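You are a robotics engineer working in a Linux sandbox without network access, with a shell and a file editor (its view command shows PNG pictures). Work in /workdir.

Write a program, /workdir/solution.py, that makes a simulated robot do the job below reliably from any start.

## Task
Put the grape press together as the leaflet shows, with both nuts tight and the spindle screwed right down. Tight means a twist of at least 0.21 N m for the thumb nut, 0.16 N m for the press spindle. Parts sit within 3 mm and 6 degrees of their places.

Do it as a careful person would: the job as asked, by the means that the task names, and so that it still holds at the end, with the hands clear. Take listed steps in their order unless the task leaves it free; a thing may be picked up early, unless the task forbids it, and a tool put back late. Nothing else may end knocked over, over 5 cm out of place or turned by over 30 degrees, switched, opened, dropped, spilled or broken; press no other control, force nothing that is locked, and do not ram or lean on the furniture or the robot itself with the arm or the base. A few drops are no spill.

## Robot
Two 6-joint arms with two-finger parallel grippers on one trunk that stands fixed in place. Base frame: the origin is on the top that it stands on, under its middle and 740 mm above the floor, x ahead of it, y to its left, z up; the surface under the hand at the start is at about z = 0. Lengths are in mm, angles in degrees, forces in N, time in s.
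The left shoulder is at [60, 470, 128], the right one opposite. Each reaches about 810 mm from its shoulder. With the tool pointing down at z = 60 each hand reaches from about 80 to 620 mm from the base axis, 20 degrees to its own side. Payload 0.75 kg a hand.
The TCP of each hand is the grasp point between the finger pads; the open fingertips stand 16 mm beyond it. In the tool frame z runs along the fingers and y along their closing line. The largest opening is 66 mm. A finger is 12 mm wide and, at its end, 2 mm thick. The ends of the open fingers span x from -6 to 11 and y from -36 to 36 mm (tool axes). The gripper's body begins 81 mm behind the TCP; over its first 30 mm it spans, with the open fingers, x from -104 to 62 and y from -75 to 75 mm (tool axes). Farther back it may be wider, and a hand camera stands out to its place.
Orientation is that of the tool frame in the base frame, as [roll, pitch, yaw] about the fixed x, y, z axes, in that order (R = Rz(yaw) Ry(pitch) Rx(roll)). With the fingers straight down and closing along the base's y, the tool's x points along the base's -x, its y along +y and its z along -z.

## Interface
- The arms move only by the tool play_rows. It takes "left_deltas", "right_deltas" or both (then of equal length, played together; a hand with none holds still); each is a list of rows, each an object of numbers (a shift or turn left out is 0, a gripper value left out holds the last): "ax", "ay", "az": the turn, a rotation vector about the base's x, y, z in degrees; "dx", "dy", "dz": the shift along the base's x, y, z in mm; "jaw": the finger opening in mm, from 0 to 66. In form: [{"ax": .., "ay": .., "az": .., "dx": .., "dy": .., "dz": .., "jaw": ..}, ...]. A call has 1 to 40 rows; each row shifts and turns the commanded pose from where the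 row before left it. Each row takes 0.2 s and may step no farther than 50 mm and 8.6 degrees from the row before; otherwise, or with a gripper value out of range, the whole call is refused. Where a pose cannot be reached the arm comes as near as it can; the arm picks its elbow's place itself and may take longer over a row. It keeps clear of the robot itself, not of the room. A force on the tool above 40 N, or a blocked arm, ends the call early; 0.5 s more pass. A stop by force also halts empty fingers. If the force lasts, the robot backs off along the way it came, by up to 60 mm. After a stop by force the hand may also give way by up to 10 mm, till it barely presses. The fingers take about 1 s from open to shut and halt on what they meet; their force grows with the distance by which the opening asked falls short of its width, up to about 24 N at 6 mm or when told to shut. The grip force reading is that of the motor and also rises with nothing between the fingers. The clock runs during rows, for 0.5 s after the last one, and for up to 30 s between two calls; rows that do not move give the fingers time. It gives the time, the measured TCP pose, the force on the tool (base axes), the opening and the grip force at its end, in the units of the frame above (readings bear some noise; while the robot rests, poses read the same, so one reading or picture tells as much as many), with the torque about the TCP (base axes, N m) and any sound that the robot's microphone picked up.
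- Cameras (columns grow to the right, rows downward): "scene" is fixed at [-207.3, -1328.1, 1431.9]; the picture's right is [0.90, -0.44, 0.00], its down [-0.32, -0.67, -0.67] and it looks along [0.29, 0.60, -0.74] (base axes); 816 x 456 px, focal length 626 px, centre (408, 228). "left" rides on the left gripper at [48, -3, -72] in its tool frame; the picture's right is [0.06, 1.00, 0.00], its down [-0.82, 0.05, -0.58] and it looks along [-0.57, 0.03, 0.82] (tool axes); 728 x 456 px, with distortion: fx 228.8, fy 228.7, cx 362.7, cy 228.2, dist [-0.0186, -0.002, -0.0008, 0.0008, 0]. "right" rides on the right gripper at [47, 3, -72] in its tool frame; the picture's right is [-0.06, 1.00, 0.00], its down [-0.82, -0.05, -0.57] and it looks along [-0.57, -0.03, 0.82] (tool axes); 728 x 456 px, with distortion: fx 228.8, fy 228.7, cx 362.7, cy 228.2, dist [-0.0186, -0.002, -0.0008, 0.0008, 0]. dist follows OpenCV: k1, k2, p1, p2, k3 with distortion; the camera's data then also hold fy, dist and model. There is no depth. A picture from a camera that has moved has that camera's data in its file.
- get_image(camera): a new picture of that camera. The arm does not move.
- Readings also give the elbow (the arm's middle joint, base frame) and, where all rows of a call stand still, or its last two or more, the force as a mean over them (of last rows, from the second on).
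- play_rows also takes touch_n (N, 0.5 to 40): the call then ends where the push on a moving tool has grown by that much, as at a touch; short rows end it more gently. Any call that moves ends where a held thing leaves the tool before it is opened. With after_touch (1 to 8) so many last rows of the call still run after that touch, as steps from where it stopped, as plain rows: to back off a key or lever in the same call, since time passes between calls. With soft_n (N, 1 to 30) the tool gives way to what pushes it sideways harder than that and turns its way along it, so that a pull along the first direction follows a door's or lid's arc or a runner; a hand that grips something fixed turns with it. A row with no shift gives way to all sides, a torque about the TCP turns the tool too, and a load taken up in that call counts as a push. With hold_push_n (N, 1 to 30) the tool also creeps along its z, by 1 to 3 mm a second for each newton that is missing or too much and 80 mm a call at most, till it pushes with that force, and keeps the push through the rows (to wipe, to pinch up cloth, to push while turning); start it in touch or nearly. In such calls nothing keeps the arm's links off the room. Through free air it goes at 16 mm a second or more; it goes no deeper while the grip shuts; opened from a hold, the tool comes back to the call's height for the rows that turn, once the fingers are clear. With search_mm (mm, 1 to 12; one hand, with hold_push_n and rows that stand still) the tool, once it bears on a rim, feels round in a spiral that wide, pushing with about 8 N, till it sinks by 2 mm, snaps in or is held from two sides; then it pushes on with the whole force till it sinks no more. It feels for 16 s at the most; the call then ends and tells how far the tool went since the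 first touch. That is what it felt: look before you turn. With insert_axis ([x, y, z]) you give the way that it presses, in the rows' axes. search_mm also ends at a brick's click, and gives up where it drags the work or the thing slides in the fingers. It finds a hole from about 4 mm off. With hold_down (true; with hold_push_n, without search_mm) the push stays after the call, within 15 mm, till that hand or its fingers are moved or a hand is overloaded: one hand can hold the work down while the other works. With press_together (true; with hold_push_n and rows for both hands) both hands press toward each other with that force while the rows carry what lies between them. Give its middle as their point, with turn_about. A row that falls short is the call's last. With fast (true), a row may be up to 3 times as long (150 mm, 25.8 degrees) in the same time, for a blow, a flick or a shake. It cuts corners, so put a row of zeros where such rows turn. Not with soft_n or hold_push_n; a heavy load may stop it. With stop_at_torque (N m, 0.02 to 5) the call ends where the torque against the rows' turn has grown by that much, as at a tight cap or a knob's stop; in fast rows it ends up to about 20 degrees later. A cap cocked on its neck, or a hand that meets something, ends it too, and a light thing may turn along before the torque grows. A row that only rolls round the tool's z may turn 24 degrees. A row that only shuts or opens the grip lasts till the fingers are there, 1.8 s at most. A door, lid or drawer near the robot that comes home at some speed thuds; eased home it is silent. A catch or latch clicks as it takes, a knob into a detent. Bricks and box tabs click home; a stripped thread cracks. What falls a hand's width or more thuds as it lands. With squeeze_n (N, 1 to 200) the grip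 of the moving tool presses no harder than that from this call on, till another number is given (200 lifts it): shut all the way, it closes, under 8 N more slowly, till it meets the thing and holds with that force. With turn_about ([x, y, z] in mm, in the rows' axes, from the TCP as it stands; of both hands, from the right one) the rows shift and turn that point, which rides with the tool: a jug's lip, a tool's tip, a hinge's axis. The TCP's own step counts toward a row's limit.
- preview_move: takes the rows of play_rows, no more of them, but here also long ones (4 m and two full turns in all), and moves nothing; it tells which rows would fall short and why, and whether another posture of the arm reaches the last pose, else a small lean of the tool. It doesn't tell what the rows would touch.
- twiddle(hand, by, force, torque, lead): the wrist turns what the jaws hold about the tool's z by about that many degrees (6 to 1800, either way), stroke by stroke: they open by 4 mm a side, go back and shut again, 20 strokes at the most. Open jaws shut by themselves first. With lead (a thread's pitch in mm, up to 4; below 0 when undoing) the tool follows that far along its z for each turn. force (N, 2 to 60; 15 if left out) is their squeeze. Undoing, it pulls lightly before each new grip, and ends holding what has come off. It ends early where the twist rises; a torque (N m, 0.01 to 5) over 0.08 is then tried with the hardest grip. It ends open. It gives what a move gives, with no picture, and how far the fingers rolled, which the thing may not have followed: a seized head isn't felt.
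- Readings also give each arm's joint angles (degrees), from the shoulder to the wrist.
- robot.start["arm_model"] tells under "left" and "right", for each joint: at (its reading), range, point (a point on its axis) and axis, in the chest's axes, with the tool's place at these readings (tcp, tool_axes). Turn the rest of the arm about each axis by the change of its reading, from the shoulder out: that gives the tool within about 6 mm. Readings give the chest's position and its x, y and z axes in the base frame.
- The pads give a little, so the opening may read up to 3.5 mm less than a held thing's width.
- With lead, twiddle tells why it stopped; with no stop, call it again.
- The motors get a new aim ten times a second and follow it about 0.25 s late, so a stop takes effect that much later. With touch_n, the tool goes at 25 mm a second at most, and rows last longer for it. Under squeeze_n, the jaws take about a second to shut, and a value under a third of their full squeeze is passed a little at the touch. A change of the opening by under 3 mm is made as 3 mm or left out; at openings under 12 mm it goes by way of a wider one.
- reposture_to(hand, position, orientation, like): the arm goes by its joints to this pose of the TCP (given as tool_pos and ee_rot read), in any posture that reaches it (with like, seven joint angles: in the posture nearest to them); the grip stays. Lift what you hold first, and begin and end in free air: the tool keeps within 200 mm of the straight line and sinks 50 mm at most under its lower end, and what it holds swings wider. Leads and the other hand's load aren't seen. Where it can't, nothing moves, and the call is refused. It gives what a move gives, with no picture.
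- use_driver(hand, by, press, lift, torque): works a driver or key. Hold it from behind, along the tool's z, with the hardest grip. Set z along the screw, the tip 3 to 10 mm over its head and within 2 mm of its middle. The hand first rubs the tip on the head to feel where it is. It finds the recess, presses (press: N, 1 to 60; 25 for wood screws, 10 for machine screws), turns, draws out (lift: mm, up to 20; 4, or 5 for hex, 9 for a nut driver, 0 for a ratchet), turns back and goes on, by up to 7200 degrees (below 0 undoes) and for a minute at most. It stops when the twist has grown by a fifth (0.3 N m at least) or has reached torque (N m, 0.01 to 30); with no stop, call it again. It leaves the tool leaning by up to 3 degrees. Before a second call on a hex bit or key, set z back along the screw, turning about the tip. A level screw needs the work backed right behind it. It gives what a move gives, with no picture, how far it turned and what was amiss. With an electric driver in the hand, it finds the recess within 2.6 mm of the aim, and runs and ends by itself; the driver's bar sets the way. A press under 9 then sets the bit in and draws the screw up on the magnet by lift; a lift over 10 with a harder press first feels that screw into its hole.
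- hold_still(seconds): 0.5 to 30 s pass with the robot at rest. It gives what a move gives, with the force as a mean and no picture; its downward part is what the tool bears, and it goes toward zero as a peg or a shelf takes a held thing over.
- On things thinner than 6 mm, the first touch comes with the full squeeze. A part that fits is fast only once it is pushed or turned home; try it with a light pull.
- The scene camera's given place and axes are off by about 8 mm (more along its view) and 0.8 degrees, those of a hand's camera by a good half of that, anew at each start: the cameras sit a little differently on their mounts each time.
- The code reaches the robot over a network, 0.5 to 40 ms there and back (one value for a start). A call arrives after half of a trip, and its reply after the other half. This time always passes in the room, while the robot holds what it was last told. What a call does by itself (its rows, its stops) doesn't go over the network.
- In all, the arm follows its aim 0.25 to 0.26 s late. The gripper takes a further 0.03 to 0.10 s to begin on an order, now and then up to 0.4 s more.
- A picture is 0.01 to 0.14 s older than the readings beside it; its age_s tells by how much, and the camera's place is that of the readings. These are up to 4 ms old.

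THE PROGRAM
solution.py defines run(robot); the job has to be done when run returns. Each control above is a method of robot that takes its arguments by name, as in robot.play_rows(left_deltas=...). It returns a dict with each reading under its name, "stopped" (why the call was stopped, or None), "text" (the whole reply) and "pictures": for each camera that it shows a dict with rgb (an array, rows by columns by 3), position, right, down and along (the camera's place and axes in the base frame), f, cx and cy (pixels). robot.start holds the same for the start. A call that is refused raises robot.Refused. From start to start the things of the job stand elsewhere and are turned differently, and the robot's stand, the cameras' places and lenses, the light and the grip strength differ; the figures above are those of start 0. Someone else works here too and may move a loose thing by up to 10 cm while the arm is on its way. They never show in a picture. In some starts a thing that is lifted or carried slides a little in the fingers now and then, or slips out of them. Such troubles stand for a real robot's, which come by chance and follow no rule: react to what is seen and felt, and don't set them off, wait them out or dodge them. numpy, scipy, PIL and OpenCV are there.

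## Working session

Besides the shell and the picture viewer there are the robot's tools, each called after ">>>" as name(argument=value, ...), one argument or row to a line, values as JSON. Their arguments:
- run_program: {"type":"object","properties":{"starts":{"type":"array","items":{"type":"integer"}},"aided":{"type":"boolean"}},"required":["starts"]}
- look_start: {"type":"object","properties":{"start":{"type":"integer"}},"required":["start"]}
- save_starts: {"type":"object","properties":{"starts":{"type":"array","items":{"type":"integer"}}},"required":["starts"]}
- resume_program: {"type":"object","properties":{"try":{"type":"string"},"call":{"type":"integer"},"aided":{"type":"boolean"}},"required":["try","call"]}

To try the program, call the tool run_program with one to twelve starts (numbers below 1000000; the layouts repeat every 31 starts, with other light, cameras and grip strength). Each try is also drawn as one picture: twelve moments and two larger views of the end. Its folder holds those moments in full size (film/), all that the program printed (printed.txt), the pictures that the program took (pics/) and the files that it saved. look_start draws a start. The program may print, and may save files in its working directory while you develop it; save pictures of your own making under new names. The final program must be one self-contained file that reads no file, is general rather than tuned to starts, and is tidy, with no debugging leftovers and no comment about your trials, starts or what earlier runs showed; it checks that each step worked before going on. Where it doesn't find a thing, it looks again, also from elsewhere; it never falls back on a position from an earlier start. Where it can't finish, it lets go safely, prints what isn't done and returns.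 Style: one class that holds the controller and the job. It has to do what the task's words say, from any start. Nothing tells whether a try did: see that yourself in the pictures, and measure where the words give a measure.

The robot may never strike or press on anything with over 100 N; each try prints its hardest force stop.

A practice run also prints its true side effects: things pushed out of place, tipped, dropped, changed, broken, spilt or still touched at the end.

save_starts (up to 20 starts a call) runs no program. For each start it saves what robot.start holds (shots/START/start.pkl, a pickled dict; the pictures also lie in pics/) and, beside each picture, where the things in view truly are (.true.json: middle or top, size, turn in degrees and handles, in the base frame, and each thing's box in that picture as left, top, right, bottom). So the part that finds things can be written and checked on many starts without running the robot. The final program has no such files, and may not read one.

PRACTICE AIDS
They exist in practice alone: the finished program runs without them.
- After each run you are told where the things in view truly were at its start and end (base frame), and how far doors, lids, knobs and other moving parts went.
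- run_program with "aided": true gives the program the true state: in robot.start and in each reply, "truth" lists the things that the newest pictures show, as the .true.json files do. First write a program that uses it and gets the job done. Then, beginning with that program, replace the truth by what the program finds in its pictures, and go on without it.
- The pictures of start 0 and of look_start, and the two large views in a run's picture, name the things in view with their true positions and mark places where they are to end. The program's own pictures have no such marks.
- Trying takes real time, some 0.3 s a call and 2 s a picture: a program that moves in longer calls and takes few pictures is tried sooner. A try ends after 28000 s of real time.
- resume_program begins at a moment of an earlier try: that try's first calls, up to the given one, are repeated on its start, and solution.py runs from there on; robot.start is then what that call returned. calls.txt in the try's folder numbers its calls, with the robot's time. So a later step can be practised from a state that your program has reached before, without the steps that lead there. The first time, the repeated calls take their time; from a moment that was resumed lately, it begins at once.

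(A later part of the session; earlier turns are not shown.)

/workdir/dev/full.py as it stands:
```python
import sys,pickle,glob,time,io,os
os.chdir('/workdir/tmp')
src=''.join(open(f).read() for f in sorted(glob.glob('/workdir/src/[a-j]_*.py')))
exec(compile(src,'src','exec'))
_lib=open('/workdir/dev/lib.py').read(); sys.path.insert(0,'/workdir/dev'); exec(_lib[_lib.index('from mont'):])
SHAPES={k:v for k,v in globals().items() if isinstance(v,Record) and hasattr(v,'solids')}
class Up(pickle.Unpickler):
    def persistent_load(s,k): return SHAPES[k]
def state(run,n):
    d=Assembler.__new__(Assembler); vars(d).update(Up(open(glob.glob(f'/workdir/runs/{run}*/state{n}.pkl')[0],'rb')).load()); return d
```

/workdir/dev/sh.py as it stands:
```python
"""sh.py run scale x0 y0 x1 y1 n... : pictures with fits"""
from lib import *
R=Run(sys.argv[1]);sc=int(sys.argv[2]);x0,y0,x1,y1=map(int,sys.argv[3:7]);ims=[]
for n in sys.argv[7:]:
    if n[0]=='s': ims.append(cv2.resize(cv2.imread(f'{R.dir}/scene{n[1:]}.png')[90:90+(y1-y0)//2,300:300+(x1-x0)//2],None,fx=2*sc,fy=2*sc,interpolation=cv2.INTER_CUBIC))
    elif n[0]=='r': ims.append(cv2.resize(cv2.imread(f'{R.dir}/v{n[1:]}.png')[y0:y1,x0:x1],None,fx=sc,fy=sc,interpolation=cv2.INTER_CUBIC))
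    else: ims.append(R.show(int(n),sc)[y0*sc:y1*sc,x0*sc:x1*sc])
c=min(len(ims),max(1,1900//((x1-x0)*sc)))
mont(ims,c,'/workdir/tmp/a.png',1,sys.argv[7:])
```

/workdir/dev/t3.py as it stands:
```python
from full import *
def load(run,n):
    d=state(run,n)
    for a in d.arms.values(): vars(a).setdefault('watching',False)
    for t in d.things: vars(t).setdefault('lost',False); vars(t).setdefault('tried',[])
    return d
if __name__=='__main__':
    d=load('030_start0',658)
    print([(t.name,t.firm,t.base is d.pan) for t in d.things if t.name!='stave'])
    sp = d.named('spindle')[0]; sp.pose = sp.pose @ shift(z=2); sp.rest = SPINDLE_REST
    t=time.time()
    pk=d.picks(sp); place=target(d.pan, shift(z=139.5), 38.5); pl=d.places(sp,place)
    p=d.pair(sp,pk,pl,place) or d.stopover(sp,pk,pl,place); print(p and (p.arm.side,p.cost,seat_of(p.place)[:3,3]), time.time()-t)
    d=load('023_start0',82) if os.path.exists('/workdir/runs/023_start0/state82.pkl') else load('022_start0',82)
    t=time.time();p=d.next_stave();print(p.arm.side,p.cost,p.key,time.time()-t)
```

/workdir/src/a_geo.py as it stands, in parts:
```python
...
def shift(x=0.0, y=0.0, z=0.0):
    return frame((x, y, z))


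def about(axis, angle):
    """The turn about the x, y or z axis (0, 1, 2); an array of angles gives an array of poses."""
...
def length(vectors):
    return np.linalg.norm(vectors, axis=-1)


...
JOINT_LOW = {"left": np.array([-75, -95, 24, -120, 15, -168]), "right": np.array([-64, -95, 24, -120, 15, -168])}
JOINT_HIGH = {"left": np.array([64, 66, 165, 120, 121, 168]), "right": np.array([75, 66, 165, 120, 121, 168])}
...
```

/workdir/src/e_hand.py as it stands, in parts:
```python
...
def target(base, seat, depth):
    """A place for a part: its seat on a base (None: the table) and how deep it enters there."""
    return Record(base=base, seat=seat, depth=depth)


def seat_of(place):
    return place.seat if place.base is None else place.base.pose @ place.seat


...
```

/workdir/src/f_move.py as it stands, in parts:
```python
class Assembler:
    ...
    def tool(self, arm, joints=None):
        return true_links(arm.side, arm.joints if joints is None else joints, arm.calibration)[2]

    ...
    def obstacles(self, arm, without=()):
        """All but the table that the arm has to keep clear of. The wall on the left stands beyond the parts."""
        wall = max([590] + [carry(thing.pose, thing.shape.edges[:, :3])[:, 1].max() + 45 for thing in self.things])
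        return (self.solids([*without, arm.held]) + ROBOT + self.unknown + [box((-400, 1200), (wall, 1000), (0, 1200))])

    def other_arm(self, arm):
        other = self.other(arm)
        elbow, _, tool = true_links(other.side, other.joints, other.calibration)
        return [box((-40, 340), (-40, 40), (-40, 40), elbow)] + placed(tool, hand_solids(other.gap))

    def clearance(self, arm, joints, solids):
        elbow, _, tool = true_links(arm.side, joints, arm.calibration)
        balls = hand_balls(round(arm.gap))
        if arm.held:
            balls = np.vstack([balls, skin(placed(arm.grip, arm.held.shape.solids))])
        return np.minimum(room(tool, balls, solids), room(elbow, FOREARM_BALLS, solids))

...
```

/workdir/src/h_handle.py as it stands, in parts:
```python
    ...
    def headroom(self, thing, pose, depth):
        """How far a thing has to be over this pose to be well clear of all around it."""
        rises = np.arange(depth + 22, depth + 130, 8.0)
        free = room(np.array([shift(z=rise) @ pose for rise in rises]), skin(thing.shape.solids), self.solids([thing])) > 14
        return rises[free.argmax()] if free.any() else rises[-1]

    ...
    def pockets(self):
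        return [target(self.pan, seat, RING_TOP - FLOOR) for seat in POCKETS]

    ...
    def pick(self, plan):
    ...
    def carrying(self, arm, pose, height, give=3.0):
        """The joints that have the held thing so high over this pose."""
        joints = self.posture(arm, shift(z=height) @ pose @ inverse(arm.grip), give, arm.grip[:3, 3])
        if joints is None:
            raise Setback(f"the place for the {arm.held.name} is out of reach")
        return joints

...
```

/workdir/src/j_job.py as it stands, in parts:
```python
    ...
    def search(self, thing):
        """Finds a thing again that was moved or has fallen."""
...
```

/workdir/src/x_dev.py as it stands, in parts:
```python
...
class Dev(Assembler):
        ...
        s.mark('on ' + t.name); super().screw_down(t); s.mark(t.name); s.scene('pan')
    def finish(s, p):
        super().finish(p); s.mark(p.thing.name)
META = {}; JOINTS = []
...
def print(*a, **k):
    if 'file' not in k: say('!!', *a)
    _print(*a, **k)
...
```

```bash
cd /workdir/dev; sed -i 's/    def finish(s, p):/    def finish(s, p, *a):/; s/super().finish(p); s.mark/super().finish(p, *a); s.mark/' ../src/x_dev.py; cat lg; ./lg 039_start2 | cut -c1-170 | grep -v "^[0-9]*   gap" | head -150
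```

```text
#!/bin/bash
# lg run [from-regex] : condensed log
f=$(ls -d /workdir/runs/$1* | head -1)/log.txt
sed -n "/${2:-.}/,\$p" $f | grep -v "^    fit\|'oak stave'\|grape press pan\|^  File\|^    [ ~^a-z]*(.*)$\|~~" | sed "s/lead \[.*//; s/'name': //; s/'centre': //; s/'foot_top_z': //; s/\.0\([],]\)/\1/g" | cut -c1-${3:-170}
1 reposture_to  | 
3 reposture_to  | 
== stock call 79 t=187 cpu=70
79 pick drain board right at [ 391.5 -167.1    1.2] w 17 tilt 1 cost 1.4 to [281.   29.8  24. ]
92   sight True grip change [-0.6  0.  -0.4  0.8  0.9 -0. ] on base [-0.  -0.3 61.8  0.7  0.4 -0. ] tilt 1.0
      truth {'drain board', [288, 31, 79], 'yaw': -77, 'tilt': 1, [61, 96]}
94   sight True grip change [-0.5 -0.  -0.6  0.7  0.5 -0. ] on base [ 0.2  0.8 49.8 -0.4  0.1  0.2] tilt 0.4
      truth {'drain board', [287, 29, 66], 'yaw': -77, 'tilt': 0, [49, 84]}
97   line_up 3 calls; miss [-0.2 -0.1 -0.2] ang [ 1.3 -0.2 -0. ] 
98   height 8.5 of 14.0 off [-0.  0.] F [-7.2, -14.7, -3.3] gap 16.7
99   height 0.2 of 14.0 off [0.6 0.9] F [4, 11.2, 13.1] gap 16.7
== drain board call 104 t=216 cpu=72
104 pick stave right at [ 292.  -287.9    6.5] w 28 tilt 10 cost 5.5 to [211.2  23.6  25. ]
116   sight True grip change [-0.2 -0.1 -0.9 -0.2 -0.2  0. ] on base [71.7 -0.3 60.7 -0.4 -0.3 89.9] tilt 0.4
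118   sight True grip change [-0.1 -0.1 -0.9 -0.3 -0.1 -0.2] on base [72.  -0.3 42.3 -0.1 -0.6 90.2] tilt 0.7
121   line_up 3 calls; miss [ 0.4 -0.   0.1] ang [ 0.4 -0.3  0.1] 
122   height 4.8 of 14.0 off [-0.6 -0.8] F [-3.4, -9.8, -0.7] gap 26.8
123   height -0.4 of 14.0 off [-0.5 -0.4] F [6.2, 16.1, 5] gap 26.8
== stave call 128 t=250 cpu=76
128 pick stave left at [247.1 328.1   6.6] w 28 tilt 10 cost 3.7 to [352.2  36.   24.6]
140   sight True grip change [-1.2  0.3 -1.4 -0.3 -0.3  0. ] on base [-73.3  -0.4  57.5  -0.2   0.2 -89.9] tilt 0.3
142   sight True grip change [-1.2  0.3 -1.4 -0.3 -0.2 -0. ] on base [-71.6   0.4  46.4  -0.2   0.  -89.8] tilt 0.2
145   line_up 3 calls; miss [-0.3 -0.1 -0.1] ang [-0.5 -0.6 -0.2] 
146   height 12.2 of 14.0 off [ 0.3 -0.8] F [-4.1, 7.5, 5.1] gap 26.8
147   height 0.8 of 14.0 off [-0.5  0. ] F [-6.5, 12.3, -2.6] gap 26.8
148   height -0.4 of 14.0 off [-0.  -0.7] F [6.6, -12.1, 2.9] gap 26.8
== stave call 153 t=288 cpu=79
153 pick stave left at [271.8 238.9   6.1] w 12 tilt 10 cost 2.0 to [216.7  60.2  25. ]
166   sight True grip change [ 0.6  0.2  0.3  0.7  0.2 -0. ] on base [ 61.  -37.3 122.5  -1.6  -0.2  59.7] tilt 1.2
169   sight True grip change [ 0.8  0.2  0.2  0.6  0.1 -0. ] on base [ 61.4 -35.9  46.9  -0.2  -0.4  60.1] tilt 0.2
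176   line_up 7 calls; miss [-0.6 -0.  -0.2] ang [-1.1 -0.2  0.2] 
177   height 14.8 of 14.0 off [ 0.3 -1.2] F [-2.8, 7.5, 9.1] gap 11.0
178   height 3.5 of 14.0 off [0.1 0.7] F [-0.9, 2.5, 2] gap 11.0
179   height 1.2 of 14.0 off [ 0.6 -0.1] F [4.4, -7.7, 5.9] gap 11.0
== stave call 184 t=324 cpu=83
184 pick stave right at [ 292.  -195.3    6.5] w 12 tilt 10 cost 2.4 to [224.2 -10.   23.7]
201   sight True grip change [-0.1 -0.2 -0.6 -0.6 -0.1  0.3] on base [ 61.   34.6 122.1  -0.5  -1.4 119.8] tilt 0.7
205   sight True grip change [ 0.  -0.2 -0.9 -0.6 -0.1  0.2] on base [ 62.   36.1  44.3   0.1   0.6 120.3] tilt 0.3
206   line_up 1 calls; miss [ 0.1 -0.2 -0.1] ang [ 0.7 -0.4  0.3] 
207   height 7.6 of 14.0 off [ 0.4 -0.9] F [-3.4, -6.6, -0.5] gap 11.0
208   height 0.0 of 14.0 off [0.5 0. ] F [5.3, 10.1, 3.8] gap 11.0
== stave call 213 t=362 cpu=87
213 pick stave right at [ 238.6 -287.8    6.6] w 12 tilt 0 cost 1.8 to [252.  -33.8  22.9]
225   sight True grip change [-2.6  0.1  0.2  0.4  0.8 -0.1] on base [ 34.3  61.9 119.9  -1.   -0.6 150.2] tilt 0.7
229   sight True grip change [ 0.6  0.9 -0.  -0.4  2.   0.7] on base [ 40.8  52.7  49.2  -2.1   3.5 149.2] tilt 2.5
235   line_up 6 calls; miss [0.2 0.3 0.3] ang [ 1.8 -0.3 -0.6] 
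236   sight True grip change [-1.9 -0.   0.4  0.4  1.6 -0.3] on base [ 32.2  62.7  49.1   0.3   1.1 150.6] tilt 0.7
246   line_up 10 calls; miss [-0.6  0.6  0.3] ang [ 0.8 -0.6  0.1] 
247   sight True grip change [ 0.  0.  0.  0. -0. -0.] on base [ 32.   62.   48.8   4.2  -0.5 149.8] tilt 3.4
259   line_up 12 calls; miss [-0.6  0.8  0.4] ang [ 1.4 -0.1 -0.1] 
260   height 23.3 of 14.0 off [0.4 2.5] F [-2.9, 4.8, 23.7] gap 11.0
261   height 23.2 of 14.0 off [-0.1  2.3] F [-8.7, -8.2, 20.1] gap 11.0
263   sight True grip change [ 0.  0. -0. -0.  0. -0.] on base [ 31.1  62.9  53.8   5.4  -1.9 149.4] tilt 4.3
274   line_up 11 calls; miss [0.1 0.7 0.6] ang [ 1.8  0.  -0.5] 
275   sight True grip change [ 0.7 -0.   0.2 -1.9  1.7 -0.3] on base [ 35.2  54.7  50.7  -1.5   5.8 149.5] tilt 4.4
284   line_up 9 calls; miss [-0.5  0.4  0.2] ang [ 1.4  0.3 -0.8] 
285   sight True grip change [ 0.8 -0.   0.2 -0.1 -5.  -0.1] on base [ 29.1  64.7  50.4   7.4  -2.8 148.8] tilt 5.7
297   line_up 12 calls; miss [-1.   1.   0.5] ang [ 1.8  0.5 -0.7] 
298   height 25.6 of 14.0 off [0.3 2.5] F [-5.9, -4, 23.1] gap 11.0
299   height 25.6 of 14.0 off [0.4 2.4] F [-7, -5.6, 27.8] gap 11.0
303   sight True grip change [-0.8  0.2  2.3  0.2  0.5 -0.5] on base [ 25.3  60.9  49.7   6.4   4.2 148.2] tilt 5.7
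313   line_up 10 calls; miss [-0.8  0.  -0.3] ang [ 1.4  0.7 -0.6] 
315   sight True grip change [-1.   1.2  2.2 -2.2 -2.2 -0.3] on base [ 28.9  58.8  49.3   3.8   3.2 148.8] tilt 3.3
327   line_up 12 calls; miss [-0.4  1.   0.7] ang [ 1.7  0.3 -0.2] 
329   sight True grip change [ 0.9 -1.3 -0.1  1.8 -0.7 -1.2] on base [ 41.4  63.2  51.4  -4.7  -1.8 151.4] tilt 3.6
341   line_up 12 calls; miss [-1.   0.7  0.1] ang [ 1.6  0.6 -1.2] 
342   height 26.6 of 14.0 off [0.1 2.8] F [-8.9, -7, 28.4] gap 11.2
343   height 16.5 of 14.0 off [-0.7  1.6] F [-5.8, -0.8, 26.1] gap 11.2
346   sight True grip change [ 1.4  1.4  0.2 -0.8 -0.2 -1.6] on base [ 22.6  60.4  43.3   1.7   3.7 149.3] tilt 2.8
354   line_up 8 calls; miss [ 0.3 -0.1  0. ] ang [ 0.8 -1.3  0.4] 
356   sight True grip change [-1.4  2.5  2.6 -4.6  0.1 -3. ] on base [ 33.3  47.5  49.2  -0.1  12.4 148. ] tilt 8.7
360   line_up 4 calls; miss [-0.5  0.3  0.1] ang [ 0.4 -0.3 -0. ] 
362   sight True grip change [-0.1 -0.4  0.5  1.6  0.1 -0.7] on base [ 40.6  68.8  44.9  -1.6  -8.1 149.3] tilt 6.5
368   line_up 6 calls; miss [0.5 0.3 0.4] ang [ 1.  -0.7  0.1] 
369   height 19.9 of 14.0 off [0.2 3. ] F [-5.5, -9.2, 13.9] gap 11.0
370   height 19.3 of 14.0 off [-1.1  4.8] F [-6.6, -9, 15.2] gap 11.0
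373   sight True grip change [ 1.5 -0.2 -0.2  0.7  0.7 -2.6] on base [ 36.9  55.3  44.    0.    3.9 150.4] tilt 2.1
376   line_up 3 calls; miss [-0.4 -0.2 -0.3] ang [ 0.3 -0.4 -0. ] 
378   sight True grip change [-0.   0.1  0.1  0.1  0.  -0.4] on base [ 39.   58.   36.2   0.6  -1.6 150.4] tilt 2.6
381   line_up 3 calls; miss [ 0.2 -0.4 -0.2] ang [ 0.1 -0.3  0.4] 
383   sight True grip change [ 0.2 -0.8 -0.3  0.8  0.4 -0.3] on base [ 40.1  65.9  48.4  -1.8  -0.3 150.5] tilt 1.9
387   line_up 4 calls; miss [-0.   0.4  0.3] ang [ 0.8 -0.6  0.7] 
388   height 13.8 of 14.0 off [0.5 1.3] F [-1.3, -3.1, 9.4] gap 11.0
389   height 12.4 of 14.0 off [-2.9  2.7] F [-4.3, -4.8, 11.9] gap 11.0
392   sight False grip change [-0.2 -0.7  1.5  0.8 -1.5 -0.3] on base [ 33.5  60.2  41.3   2.8   0.4 151. ] tilt 3.2
395   line_up 3 calls; miss [ 0.3 -0.3 -0.1] ang [ 0.7 -0.5 -0.4] 
397   sight False grip change [ 0.5 -0.2 -0.3  0.1 -0.7  0.2] on base [ 33.7  60.7  46.1  -0.3   2.  148.9] tilt 0.7
398   line_up 1 calls; miss [ 0.2 -0.2 -0.1] ang [ 1.4 -0.  -1.2] 
399   height 14.9 of 14.0 off [-0.9 -0.3] F [-5.3, -8.6, 10.6] gap 11.0
400   height 13.4 of 14.0 off [-4.2  1.1] F [-7.4, -7.8, 13.1] gap 11.0
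403   sight False grip change [ 1.8 -0.4  1.   0.4  0.5  0.1] on base [ 37.9  60.7  42.4  -2.7   1.7 148.8] tilt 1.1
410   line_up 7 calls; miss [0.4 0.4 0.4] ang [ 0.4 -0.5  0.3] 
412   sight False grip change [ 1.2 -1.1  0.1  1.  -1.3 -0.6] on base [ 28.9  62.7  45.5   2.7  -0.5 151.2] tilt 3.5
418   line_up 6 calls; miss [ 0.2 -0.4 -0.3] ang [ 0.7 -0.3 -0.2] 
420   sight False grip change [ 2.5 -1.4 -0.3  1.2  1.7 -0.5] on base [ 35.1  59.2  43.9  -3.8   1.8 149.6] tilt 1.9
423   line_up 3 calls; miss [ 0.6 -0.1  0.1] ang [ 0.5 -0.4  0.1] 
424   height 11.8 of 14.0 off [3.9 1.1] F [-1.5, -5.6, 5.9] gap 11.0
425   height 10.7 of 14.0 off [2.3 2.5] F [-7.1, -10.3, 7.9] gap 11.0
428   sight False grip change [-0.  0. -0.  0.  0.  0.] on base [ 32.   58.3  42.8   0.    0.2 149.1] tilt 1.7
437   line_up 9 calls; miss [0.5 0.5 0.6] ang [ 0.8 -0.6  0.2] 
438   height 9.0 of 14.0 off [-0.8 -1.3] F [-2.5, -4, 4.8] gap 11.0
439   height 0.7 of 14.0 off [-6.4  3.3] F [0.5, 5.5, 12] gap 11.0
!! Setback: the stave does not sit in its place.
454 RECOVER
== trouble call 454 t=627 cpu=144
== recovered call 455 t=627 cpu=144
455 pick stave right at [264.1 -34.   43.6] w 12 tilt 12 cost 1.7 to [357.8   3.4  30.7]
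!! Setback: the grip on the stave failed.
466 RECOVER
== trouble call 466 t=643 cpu=147
== recovered call 469 t=646 cpu=147
469 pick stave right at [265.2 -36.2  45. ] w 12 tilt 19 cost 1.8 to [357.8   3.4  30.7]
!! Setback: the grip on the stave failed.
479 RECOVER
== trouble call 479 t=658 cpu=149
== recovered call 482 t=662 cpu=149
482 pick stave right at [266.  -35.1  44. ] w 12 tilt 16 cost 2.1 to [300.7 -37.7  31.3]
!! Setback: the grip on the stave failed.
494 RECOVER
== trouble call 494 t=680 cpu=151
== recovered call 497 t=683 cpu=151
497 pick stave right at [269.  -36.2  42.4] w 12 tilt 38 cost 2.9 to [357.8   3.4  30.7]
!! Setback: the grip on the stave failed.
Traceback (most recent call last):
<run_path>.Setback: the grip on the stave failed

!! FAILED 507 Setback('the grip on the stave failed')
== end call 507 t=700 cpu=154
```

```bash
cd /workdir/dev; sed -n '/^213 pick/,/^259 /p' ../runs/039_start2/log.txt | grep -v "'oak stave'\|pan'" | cut -c1-150; sed -n '/^213 pick/,/^259 /p' ../runs/039_start2/log.txt | grep "truth" | grep -v "69.0\]\|51.0\]" | cut -c1-150;  ls ../runs/039_start2/v2[12]*.png; python sh.py 039_start2 2 130 0 600 330 217 220 225 229
```

```text
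213 pick stave right at [ 238.6 -287.8    6.6] w 12 tilt 0 cost 1.8 to [252.  -33.8  22.9]
    fit 215 group 0.73/0.87 d [ 0.   0.2  0.3  0.1 -0.2 -0.1] at [ 265.6 -241.8    0.3]
    fit 215 STAVE 0.71/0.87 d [-1.3  0.2  0.1 -0.7 -0.2 -0.4] at [ 238.5 -289.1    6.5]
    fit 215 STAVE 0.71/0.86 d [ 0.4  0.4  0.9 -0.1 -1.2 -2.3] at [ 238.2 -287.4   13.4]
    fit 215 STAVE 0.78/0.95 d [-1.4  0.4  0.4 -0.5  0.8 -0.4] at [ 238.2 -289.2   19.8]
    fit 218 STAVE 0.65/0.95 d [-2.   0.5 -0.1  0.   0.   0.2] at [ 237.7 -291.2   19.7]
223   gap 11.0
    fit 225 STAVE 0.65/0.56 d [ 1.5 -0.5 -0.2 -0.4  0.8  0.1] at [252.8 -35.2 120.2]
    fit 225 group 0.63/0.59 d [ 0.5  0.2  0.5 -0.2  0.1  0.2] at [281.4  29.9   0.5]
225   sight True grip change [-2.6  0.1  0.2  0.4  0.8 -0.1] on base [ 34.3  61.9 119.9  -1.   -0.6 150.2] tilt 0.7
    fit 229 STAVE 0.65/0.30 d [-3.4  1.4  0.1  0.4  2.  -0.7] at [245.1 -26.   50.9]
    fit 229 group 0.58/0.45 d [0.3 0.1 1.4 0.5 0.2 0.1] at [281.1  29.8   1.4]
229   sight True grip change [ 0.6  0.9 -0.  -0.4  2.   0.7] on base [ 40.8  52.7  49.2  -2.1   3.5 149.2] tilt 2.5
235   line_up 6 calls; miss [0.2 0.3 0.3] ang [ 1.8 -0.3 -0.6] lead [-0.4 -0.1 -0.  -0.2 -0.   0.  -0.1 -0.   0.5 -0.  -0.   0. ]
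    fit 236 STAVE 0.71/0.56 d [-0.3 -0.6 -0.3 -0.4  1.6  0.3] at [254.4 -35.1  50.9]
    fit 236 group 0.63/0.41 d [-0.  -0.1  1.5  0.3  0.1 -0.3] at [281.1  29.9   1.5]
236   sight True grip change [-1.9 -0.   0.4  0.4  1.6 -0.3] on base [ 32.2  62.7  49.1   0.3   1.1 150.6] tilt 0.7
246   line_up 10 calls; miss [-0.6  0.6  0.3] ang [ 0.8 -0.6  0.1] lead [-0.4 -0.   0.  -0.1 -0.   0.  -0.   0.1  0.4 -0.  -0.   0. ]
    fit 247 STAVE 0.54/0.32 d [-4.   1.8 -0.   0.4  1.6 -0.9] at [248.9 -27.9  49.5]
    fit 247 STAVE 0.69/0.48 d [ 4.2 -0.7  1.4 -0.5 -2.9 -0.1] at [254.8 -34.2  50.7]
    fit 247 group 0.60/0.43 d [ 0.  -0.3  1.6  0.3  0.1  0.2] at [281.1  30.2   1.6]
247   sight True grip change [ 0.  0.  0.  0. -0. -0.] on base [ 32.   62.   48.8   4.2  -0.5 149.8] tilt 3.4
259   line_up 12 calls; miss [-0.6  0.8  0.4] ang [ 1.4 -0.1 -0.1] lead [-0.6 -0.   0.  -0.   0.   0.  -0.   0.   0.7 -0.  -0.   0. ]
      truth {'name': 'grape press pan', 'centre': [287.0, 41.0, 94.0], 'yaw': -175.0, 'tilt': 0, 'foot_top_z': [0.0, 188.0]}
      truth {'name': 'oak stave', 'centre': [262.0, -36.0, 152.0], 'yaw': 155.0, 'tilt': 1, 'foot_top_z': [106.0, 197.0]}
      truth {'name': 'grape press pan', 'centre': [287.0, 41.0, 94.0], 'yaw': -175.0, 'tilt': 0, 'foot_top_z': [0.0, 188.0]}
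      truth {'name': 'oak stave', 'centre': [259.0, -33.0, 83.0], 'yaw': 155.0, 'tilt': 4, 'foot_top_z': [37.0, 129.0]}
      truth {'name': 'grape press pan', 'centre': [287.0, 41.0, 94.0], 'yaw': -175.0, 'tilt': 0, 'foot_top_z': [0.0, 188.0]}
      truth {'name': 'oak stave', 'centre': [262.0, -35.0, 84.0], 'yaw': 155.0, 'tilt': 1, 'foot_top_z': [39.0, 129.0]}
      truth {'name': 'grape press pan', 'centre': [287.0, 41.0, 94.0], 'yaw': -175.0, 'tilt': 0, 'foot_top_z': [0.0, 188.0]}
      truth {'name': 'oak stave', 'centre': [261.0, -34.0, 83.0], 'yaw': 155.0, 'tilt': 4, 'foot_top_z': [37.0, 129.0]}
../runs/039_start2/v21.png
../runs/039_start2/v213.png
../runs/039_start2/v215.png
../runs/039_start2/v218.png
../runs/039_start2/v225.png
../runs/039_start2/v229.pngTraceback (most recent call last):
  File "/workdir/dev/sh.py", line 7, in <module>
    else: ims.append(R.show(int(n),sc)[y0*sc:y1*sc,x0*sc:x1*sc])
                     ~~~~~~^^^^^^^^^^^
  File "/workdir/dev/lib.py", line 40, in show
    v=s.view(n); items=[(globals()[f[2]] if f[1] is None else shape([],[f[1]]),f[4]) for f in s.fits if f[0]==n and (only is None or f[2]==only)]
  File "/workdir/dev/lib.py", line 38, in view
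    m=s.meta[n]; p=dict(m['pic'],rgb=cv2.imread(f'{s.dir}/v{n}.png')[...,::-1]); v=make_view(p,m['camera'],m['tool'],m['gap']); v.tool=m['tool']; v.grip=m['grip']; v.n=n; return v
      ~~~~~~^^^
KeyError: 217
```

```bash
cd /workdir/dev; python sh.py 039_start2 2 130 0 600 330 r215 r218 r225 225
```

```text
(no output)
```

View /workdir/tmp/a.png

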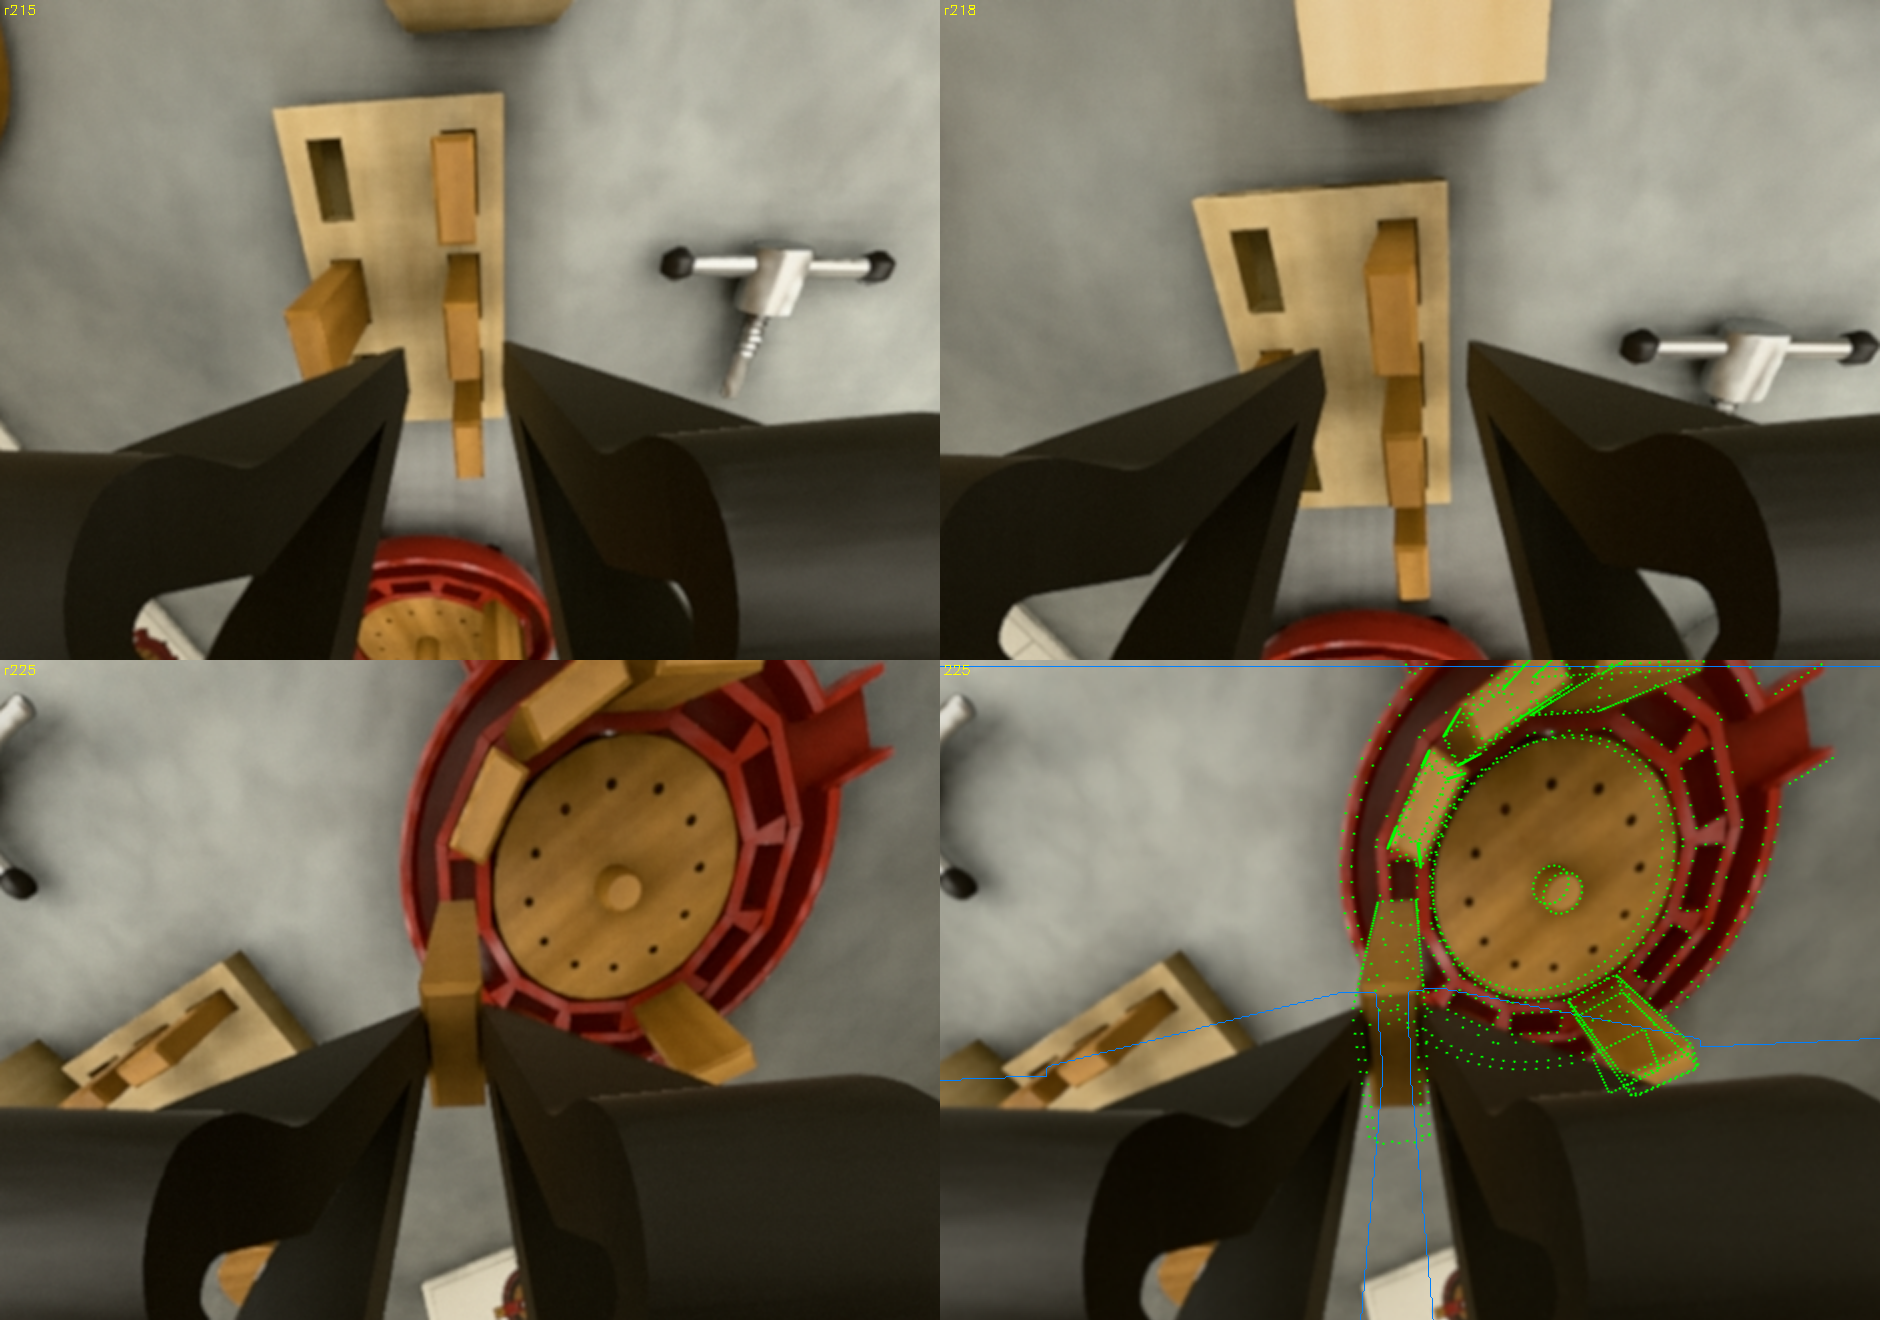

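```bash
cd /workdir/dev; cat > sm.py <<'E'
"""sm.py run : one line per part"""
import sys,re,glob
for r in sys.argv[1:]:
    print('#',r); cur=''; n0=0
    for l in open(glob.glob(f'/workdir/runs/{r}*')[0]+'/log.txt'):
        w=l.split()
        if len(w)>2 and w[1]=='pick':
            m=re.search(r'pick (.*?) (left|right) at.* w (\d+) tilt (\d+) cost ([\d.]+)',l); cur+=f' [{m[1][:5]} {m[2][0]} w{m[3]} t{m[4]} c{m[5]}]'
        elif len(w)>2 and w[1]=='height': cur+=' '+w[2]
        elif len(w)>2 and w[1]=='line_up': cur+=f' L{w[2]}'
        elif len(w)>2 and w[1]=='sight' and w[2]=='False': cur+=' blind'
        elif len(w)>2 and w[1]=='stance': cur+=f' stance {w[2]} {w[3]}'
        elif len(w)>2 and w[1]=='wind':
            a,b=map(float,w[2].split('>')); cur+= f' tw{w[5]}' if b-a<9 else '' if w[3]=='True' else ' stop'
        elif len(w)>2 and w[1]=='gauge': cur+=' g'+l.split(']')[0].split()[-1]
        elif l.startswith('!!'): cur+=' !!'+l[3:].strip().replace('Setback: ','')
        elif 'stopped' in l and 'torque' not in l and l[0].isdigit(): cur+=f' <{w[0]} '+l.split('):')[-1][:40].strip()+'>'
        elif l.startswith('=='):
            n=int(re.search(r'call (\d+)',l)[1])
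            if w[1] not in('trouble','recovered','on'): print(f'{n:4d} +{n-n0:3d} {w[1]:6s} {w[-2]} {w[-1]}',cur[:420]); cur=''; n0=n
E
python sm.py 039_start3
```

```text
# 039_start3
  79 + 79 stock  t=182 cpu=72 
 106 + 27 drain  t=212 cpu=74  [drain r w17 t10 c1.7] L3 10.4 4.0 0.1
 137 + 31 stave  t=252 cpu=78  [stave l w28 t10 c3.1] L6 8.3 -1.0
 164 + 27 stave  t=289 cpu=82  [stave l w28 t10 c3.6] L6 8.9 -0.6
 246 + 82 stave  t=384 cpu=94  [stave r w12 t10 c2.4] !!no free way for the arm. L2 11.7 -0.3 [stave r w12 t10 c2.4] !!no free way for the arm. L3 11.6 -0.7 [stave r w12 t10 c2.4] L6 9.6 3.7 1.5 0.6
 277 + 31 stave  t=421 cpu=98  [stave r w12 t0 c1.6] L4 2.9 -0.3
 309 + 32 stave  t=460 cpu=101  [stave r w12 t20 c1.5] L7 6.6 -0.6
 621 +312 stave  t=773 cpu=150  [stave r w12 t10 c1.3] L12 14.4 14.3 L7 14.5 14.4 L3 L4 L8 12.7 12.7 L8 13.5 13.5 L4 13.0 12.6 L3 L11 14.0 13.4 L5 L0 14.3 14.1 L2 L1 L5 14.2 14.0 L2 L3 14.2 14.2 L4 13.5 13.4 L3 L2 L9 14.5 14.4 L10 L8 14.5 14.5 L3 13.6 13.8 L2 14.7 14.6 !!the stave does not go in. L7 20.0 19.7 L1 19.9 19.5 L4 L8 L1 13.1 -0.7 [stave r w12 t10 c1.2] L11 6.8 -0.2
 714 + 93 stave  t=878 cpu=167  [stave r w12 t0 c1.2] L1 13.4 13.3 L1 13.8 13.7 L9 L7 L9 12.3 12.3 L2 L10 L3 10.9 3.8 -1.9
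 748 + 34 stave  t=923 cpu=172  [stave l w12 t20 c2.7] L5 4.6 0.8
 774 + 26 stave  t=955 cpu=176  [stave l w12 t10 c1.6] L4 7.3 0.3
 804 + 30 stave  t=997 cpu=184  [stave l w12 t10 c1.2] blind L1 5.7 1.3
 833 + 29 stave  t=1037 cpu=189  [stave l w12 t0 c1.0] L5 6.3 0.9
 871 + 38 stave  t=1092 cpu=201  [stave l w12 t0 c1.1] blind L9 16.8 16.7 blind L2 7.8 1.8 1.7
 926 + 55 hoop   t=1193 cpu=225  [hoop l w19 t1 c2.5] !!no free way for the arm. -0.3 [hoop l w19 t0 c2.8] blind L2 10.3 4.3 -1.4
 952 + 26 pressing t=1230 cpu=230  [press r w34 t20 c1.7] L5 71.1 1.0
 985 + 33 beam   t=1297 cpu=249  [beam l w32 t1 c0.3] blind L5 31.8 -1.3
 995 + 10 end    t=1312 cpu=250  [thumb l w30 t24 c3.0] !!FAILED 995 TypeError('Dev.finish() takes 2 positional arguments but 3 were given')
```

```bash
cd /workdir/dev; ls ../runs/039_start3/state*; grep -n "RECOVER" -B4 ../runs/039_start3/log.txt | grep -v "truth\|fit " | cut -c1-150; cat > t5.py <<'E'
from t3 import *
np.set_printoptions(precision=1,suppress=True,linewidth=200)
for n in map(int,sys.argv[2:]):
    d=load(sys.argv[1],n)
    for a in d.arms.values():
        print(a.side,a.joints,'parked',a.parked,'held',a.held and a.held.name,'tool',d.tool(a)[:3,3],'clear',d.clearance(a,a.joints,d.obstacles(a)),d.clearance(a,a.joints,d.other_arm(a)))
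E
python t5.py 039_start3 $(grep "== trouble" ../runs/039_start3/log.txt | awk '{print $4}')
```

```text
../runs/039_start3/state106.pkl
../runs/039_start3/state137.pkl
../runs/039_start3/state164.pkl
../runs/039_start3/state177.pkl
../runs/039_start3/state189.pkl
../runs/039_start3/state200.pkl
../runs/039_start3/state213.pkl
../runs/039_start3/state246.pkl
../runs/039_start3/state277.pkl
../runs/039_start3/state309.pkl
../runs/039_start3/state534.pkl
../runs/039_start3/state584.pkl
../runs/039_start3/state621.pkl
../runs/039_start3/state714.pkl
../runs/039_start3/state748.pkl
../runs/039_start3/state774.pkl
../runs/039_start3/state79.pkl
../runs/039_start3/state804.pkl
../runs/039_start3/state833.pkl
../runs/039_start3/state871.pkl
../runs/039_start3/state883.pkl
../runs/039_start3/state891.pkl
../runs/039_start3/state926.pkl
../runs/039_start3/state952.pkl
../runs/039_start3/state985.pkl
../runs/039_start3/state995.pkl
127-177   gap 10.9
128-!! Setback: no free way for the arm.
129:177 RECOVER
--
171-200   gap 10.9
172-!! Setback: no free way for the arm.
173:200 RECOVER
--
855-531   line_up 2 calls; miss [-0.2 -0.3 -0.4] ang [ 1.1 -0.7 -0.1] lead [-0.  -0.1 -0.   0.1  0.  -0.   0.   0.  -0.1  0.   0.  -0. ]
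856-532   height 14.7 of 14.0 off [-1.   1.9] F [-5.5, -10.8, 4.5] gap 10.9
857-533   height 14.6 of 14.0 off [-0.6  2.4] F [-4.1, -8.2, 9.9] gap 10.9
858-!! Setback: the stave does not go in.
859:534 RECOVER
--
1472-883   gap 16.9
1473-!! Setback: no free way for the arm.
1474:883 RECOVER
left [-11.1 -22.3  98.6  -0.1 104.7   2.4] parked True held None tool [288.9 420.7 301.5] clear 30.0 30.0
right [ 51.8   8.3  97.8   7.3  64.5 -43.6] parked False held stave tool [ 302.9 -135.   136.6] clear 16.90888657987998 30.0
left [-11.1 -22.5  98.6  -0.1 104.8   2.4] parked True held None tool [287.7 421.  302.4] clear 30.0 30.0
right [ 58.3   1.6 106.5   6.7  60.8 -36.9] parked False held stave tool [ 248.6 -137.5  137.3] clear 17.428116772334416 30.0
left [-41.   -8.  132.1 -77.5  27.   94.9] parked False held None tool [302.7 134.6 150.2] clear 30.0 30.0
right [62.5 30.8 64.2 -5.1 68.2 25.8] parked False held stave tool [337.2   6.7 137.3] clear 5.901802080510391 30.0
left [-14.8   6.9 118.3   0.1  55.8  -0.9] parked False held hoop tool [389.9 376.8  46.7] clear 20.46708316989542 20.46708316989542
right [ 12.4 -22.9  98.8   0.3 100.3  -3. ] parked True held None tool [ 286.6 -424.4  302.3] clear 30.0 30.0
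```

```bash
cd /workdir/dev; grep " pick " ../runs/039_start3/log.txt | sed -n '4,6p;15,18p' | cut -c1-150; cat > t6.py <<'E'
from t3 import *
np.set_printoptions(precision=1,suppress=True,linewidth=200)
import re
log=open('/workdir/runs/039_start3/log.txt').read()
for n,side in ((177,'right'),(883,'left')):
    d=load('039_start3',n); arm=d.arms[side]
    to=np.array([l for l in re.findall(r'^(\d+) pick.* to \[(.*)\]',log,re.M) if int(l[0])<n][-1][1].split(),float)
    place=min(d.pockets(),key=lambda p:length(seat_of(p)[:3,3]-to)) if n==177 else target(d.pan,shift(z=100)@about(2,15),14)
    rise=d.headroom(arm.held,seat_of(place),place.depth); goal=d.carrying(arm,seat_of(place),rise,(rise-place.depth)/5+3)
    solids=d.obstacles(arm)+d.other_arm(arm)
    print(rise,arm.joints,goal,d.clearance(arm,np.array([arm.joints,goal]),solids))
    for ang in (0,6,12,20,30,42):
        up=lambda j:np.clip(j+ang*np.array([0,-1,0,0,.5,0]),JOINT_LOW[side],JOINT_HIGH[side])
        print(ang,d.clearance(arm,np.linspace(arm.joints,up(arm.joints),8),solids),d.clearance(arm,np.linspace(up(arm.joints),up(goal),8),solids),d.clearance(arm,np.linspace(up(goal),goal,12),solids))
E
python t6.py
```

```text
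164 pick stave right at [ 302.7 -136.3    7.1] w 12 tilt 10 cost 2.4 to [245.1  32.2  24. ]
189 pick stave right at [ 249.3 -139.4    6.7] w 12 tilt 10 cost 2.4 to [245.1  32.2  24. ]
213 pick stave right at [ 305.4 -183.1    6.5] w 12 tilt 10 cost 2.4 to [245.1  32.2  24. ]
804 pick stave left at [190.3 350.8   7.1] w 12 tilt 0 cost 1.0 to [309.3 135.9  22.6]
833 pick stave left at [160.5 314.9   6.9] w 12 tilt 0 cost 1.1 to [272.9 127.6  23.4]
871 pick hoop left at [364.9 308.3  -1.3] w 19 tilt 1 cost 2.5 to [306.6  65.5  99. ]
891 pick hoop left at [410. 330.   0.] w 19 tilt 0 cost 2.8 to [306.6  65.5  99. ]
100.0 [ 51.8   8.3  97.8   7.3  64.5 -43.6] [ 67.8  35.   41.9   8.1  93.6 -49.3] [16.9 15. ]
0 [16.9 16.9 16.9 16.9 16.9 16.9 16.9 16.9] [16.9 -5.7 -3.7  9.3 30.  30.  29.6 15. ] [15. 15. 15. 15. 15. 15. 15. 15. 15. 15. 15. 15.]
6 [16.9 16.2 15.4 14.5 13.5 12.6 11.5 10.6] [10.6 10.2 24.6 30.  30.  30.  30.  30. ] [30.  30.  30.  30.  30.  30.  30.  30.  29.  24.1 19.4 15. ]
12 [16.9 15.4 13.5 11.5 10.  14.4 22.9 30. ] [30. 30. 30. 30. 30. 30. 30. 30.] [30.  30.  30.  30.  30.  30.  30.  30.  30.  30.  24.1 15. ]
20 [16.9 14.2 10.9 14.4 29.8 30.  30.  30. ] [30. 30. 30. 30. 30. 30. 30. 30.] [30. 30. 30. 30. 30. 30. 30. 30. 30. 30. 30. 15.]
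30 [16.9 12.6 14.4 30.  30.  30.  30.  30. ] [30. 30. 30. 30. 30. 30. 30. 30.] [30. 30. 30. 30. 30. 30. 30. 30. 30. 30. 30. 15.]
42 [16.9 10.6 30.  30.  30.  30.  30.  30. ] [30. 30. 30. 30. 30. 30. 30. 30.] [30. 30. 30. 30. 30. 30. 30. 30. 30. 30. 30. 15.]
36.0 [-14.8   6.9 118.3   0.1  55.8  -0.9] [-48.4  22.   72.6   0.1  86.5  -3.1] [20.5 23.4]
0 [20.5 20.5 20.5 20.5 20.5 20.5 20.5 20.5] [20.5 14.3 14.7 -3.9  0.9 -3.5  5.3 23.4] [23.4 23.4 23.4 23.4 23.4 23.4 23.4 23.4 23.4 23.4 23.4 23.4]
6 [20.5 22.8 22.7 23.3 24.6 26.5 28.9 30. ] [30.  30.  24.5 -3.2 13.5 19.3 21.9 17.5] [17.5 18.4 19.3 20.3 20.6 20.  20.1 20.8 21.4 22.1 22.8 23.4]
12 [20.5 22.7 24.6 28.9 30.  30.  30.  30. ] [30. 30. 30. 30. 30. 30. 30. 30.] [30.  30.  24.9 19.1 15.9 16.6 18.4 20.3 20.  20.8 22.1 23.4]
20 [20.5 23.6 30.  30.  30.  30.  30.  30. ] [30. 30. 30. 30. 30. 30. 30. 30.] [30.  30.  30.  30.  30.  30.  20.8 15.7 18.4 20.3 21.2 23.4]
30 [20.5 26.5 30.  30.  30.  30.  30.  30. ] [30. 30. 30. 30. 30. 30. 30. 30.] [30.  30.  30.  30.  30.  30.  30.  30.  17.1 18.4 20.1 23.4]
42 [20.5 30.  30.  30.  30.  30.  30.  30. ] [30. 30. 30. 30. 30. 30. 30. 30.] [30.  30.  30.  30.  30.  30.  30.  30.  30.  15.9 20.6 23.4]
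```

```bash
cd /workdir/dev; cat acc.py; python acc.py 039_start3 | cut -c1-200 | head -90
```

```text
"""acc.py run : sight estimates against truth"""
import sys,re,ast,numpy as np
np.set_printoptions(linewidth=200,suppress=True,precision=1)
L=open(f'/workdir/runs/{sys.argv[1]}/log.txt').read().split('\n')
out=[];name=None
for i,l in enumerate(L):
    if ' pick ' in l:
        if out: 
            a=np.array(out);print('   n',len(a),'mean',a.mean(0),'sd',a.std(0))
        out=[];print(l[:110]);name=l.split(' pick ')[1].split(' ')[0]
    if 'on base [' in l:
        v=np.array(l.split('on base [')[1].split(']')[0].split(),float)
        T=[];j=i+1
        while L[j].startswith('      truth'): T.append(ast.literal_eval(L[j][12:]));j+=1
        pan=[t for t in T if 'pan' in t['name']]; o=[t for t in T if 'pan' not in t['name']]
        if not pan or not o: continue
        y=np.radians(pan[0]['yaw']);R=np.array([[np.cos(y),-np.sin(y)],[np.sin(y),np.cos(y)]]);c=np.array(pan[0]['centre'][:2])+R@[0,10]
        rel=[np.r_[R.T@(np.array(t['centre'][:2])-c),t['foot_top_z'][0]] for t in o]
        r=min(rel,key=lambda r:np.linalg.norm(r-v[:3]))
        if np.linalg.norm(r-v[:3])<12 and (v[2]<70 or name!='stave'): out.append(v[:3]-r)
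if out: a=np.array(out);print('   n',len(a),'mean',a.mean(0),'sd',a.std(0))
79 pick drain board right at [ 405.7 -130.8    1.4] w 17 tilt 10 cost 1.7 to [306.7  65.6  24. ]
   n 2 mean [ 0.1 -1.3  0.6] sd [0.4 0.2 0.6]
106 pick stave left at [230.7 317.3   7.4] w 28 tilt 10 cost 3.1 to [377.3  62.8  24.8]
   n 2 mean [-0.5 -0.3 -0.5] sd [0.2 0.1 0.2]
137 pick stave left at [201.6 281.1   6.6] w 28 tilt 10 cost 3.6 to [236.1  67.9  24.8]
   n 2 mean [ 0.1 -1.5 -0.8] sd [0.1 0.  0.1]
164 pick stave right at [ 302.7 -136.3    7.1] w 12 tilt 10 cost 2.4 to [245.1  32.2  24. ]
189 pick stave right at [ 249.3 -139.4    6.7] w 12 tilt 10 cost 2.4 to [245.1  32.2  24. ]
213 pick stave right at [ 305.4 -183.1    6.5] w 12 tilt 10 cost 2.4 to [245.1  32.2  24. ]
   n 1 mean [ 0.5 -0.6  1.9] sd [0. 0. 0.]
246 pick stave right at [ 302.7 -137.6    6.8] w 12 tilt 0 cost 1.6 to [270.1   4.9  22.5]
   n 1 mean [ 1.4 -2.4  0.1] sd [0. 0. 0.]
277 pick stave right at [246.3 -95.2   6.8] w 12 tilt 20 cost 1.5 to [366.5  28.4  24.3]
   n 1 mean [ 0.5  0.  -0.7] sd [0. 0. 0.]
309 pick stave right at [ 250.8 -186.8    6.7] w 12 tilt 10 cost 1.3 to [339.3   4.1  23.5]
   n 24 mean [-1.1 -0.4 -1.6] sd [1.1 0.6 1. ]
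584 pick stave right at [299.1 -92.4   6.1] w 12 tilt 10 cost 1.2 to [340.2   3.9  24.1]
   n 1 mean [ 1.7 -0.6 -0.5] sd [0. 0. 0.]
621 pick stave right at [ 246.4 -141.6    6.7] w 12 tilt 0 cost 1.2 to [304.5  -3.4  25.1]
   n 8 mean [ 0.8 -1.6 -1.3] sd [0.9 1.  1.5]
714 pick stave left at [243.4 -96.4   6.4] w 12 tilt 20 cost 2.7 to [368.6 100.1  24.1]
   n 1 mean [ 0.1 -1.2  0.8] sd [0. 0. 0.]
748 pick stave left at [173.1 245.6   6.6] w 12 tilt 10 cost 1.6 to [246.3 102.7  22.7]
   n 1 mean [-0.5 -1.8  0.5] sd [0. 0. 0.]
774 pick stave left at [132.3 279.3   6.4] w 12 tilt 10 cost 1.2 to [344.5 125.5  23.7]
   n 1 mean [-0.2 -1.7  1.7] sd [0. 0. 0.]
804 pick stave left at [190.3 350.8   7.1] w 12 tilt 0 cost 1.0 to [309.3 135.9  22.6]
   n 1 mean [ 0.3 -2.2  1. ] sd [0. 0. 0.]
833 pick stave left at [160.5 314.9   6.9] w 12 tilt 0 cost 1.1 to [272.9 127.6  23.4]
   n 2 mean [ 0.8 -0.7  2.3] sd [1.  0.4 0.2]
871 pick hoop left at [364.9 308.3  -1.3] w 19 tilt 1 cost 2.5 to [306.6  65.5  99. ]
891 pick hoop left at [410. 330.   0.] w 19 tilt 0 cost 2.8 to [306.6  65.5  99. ]
   n 3 mean [-0.3 -1.3  1.7] sd [0.1 0.4 0.7]
926 pick pressing plate right at [ 364.6 -389.6    0.4] w 34 tilt 20 cost 1.7 to [306.2  66.   39.8]
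   n 2 mean [ 0.  -1.2  1. ] sd [0.2 0.1 0.3]
952 pick beam left at [366.3 485.   -1.1] w 32 tilt 1 cost 0.3 to [307.3  64.9 149.3]
985 pick thumb nut left at [276.6 581.8  -1.1] w 30 tilt 24 cost 3.0 to [421.7  61.4 177.7]
```

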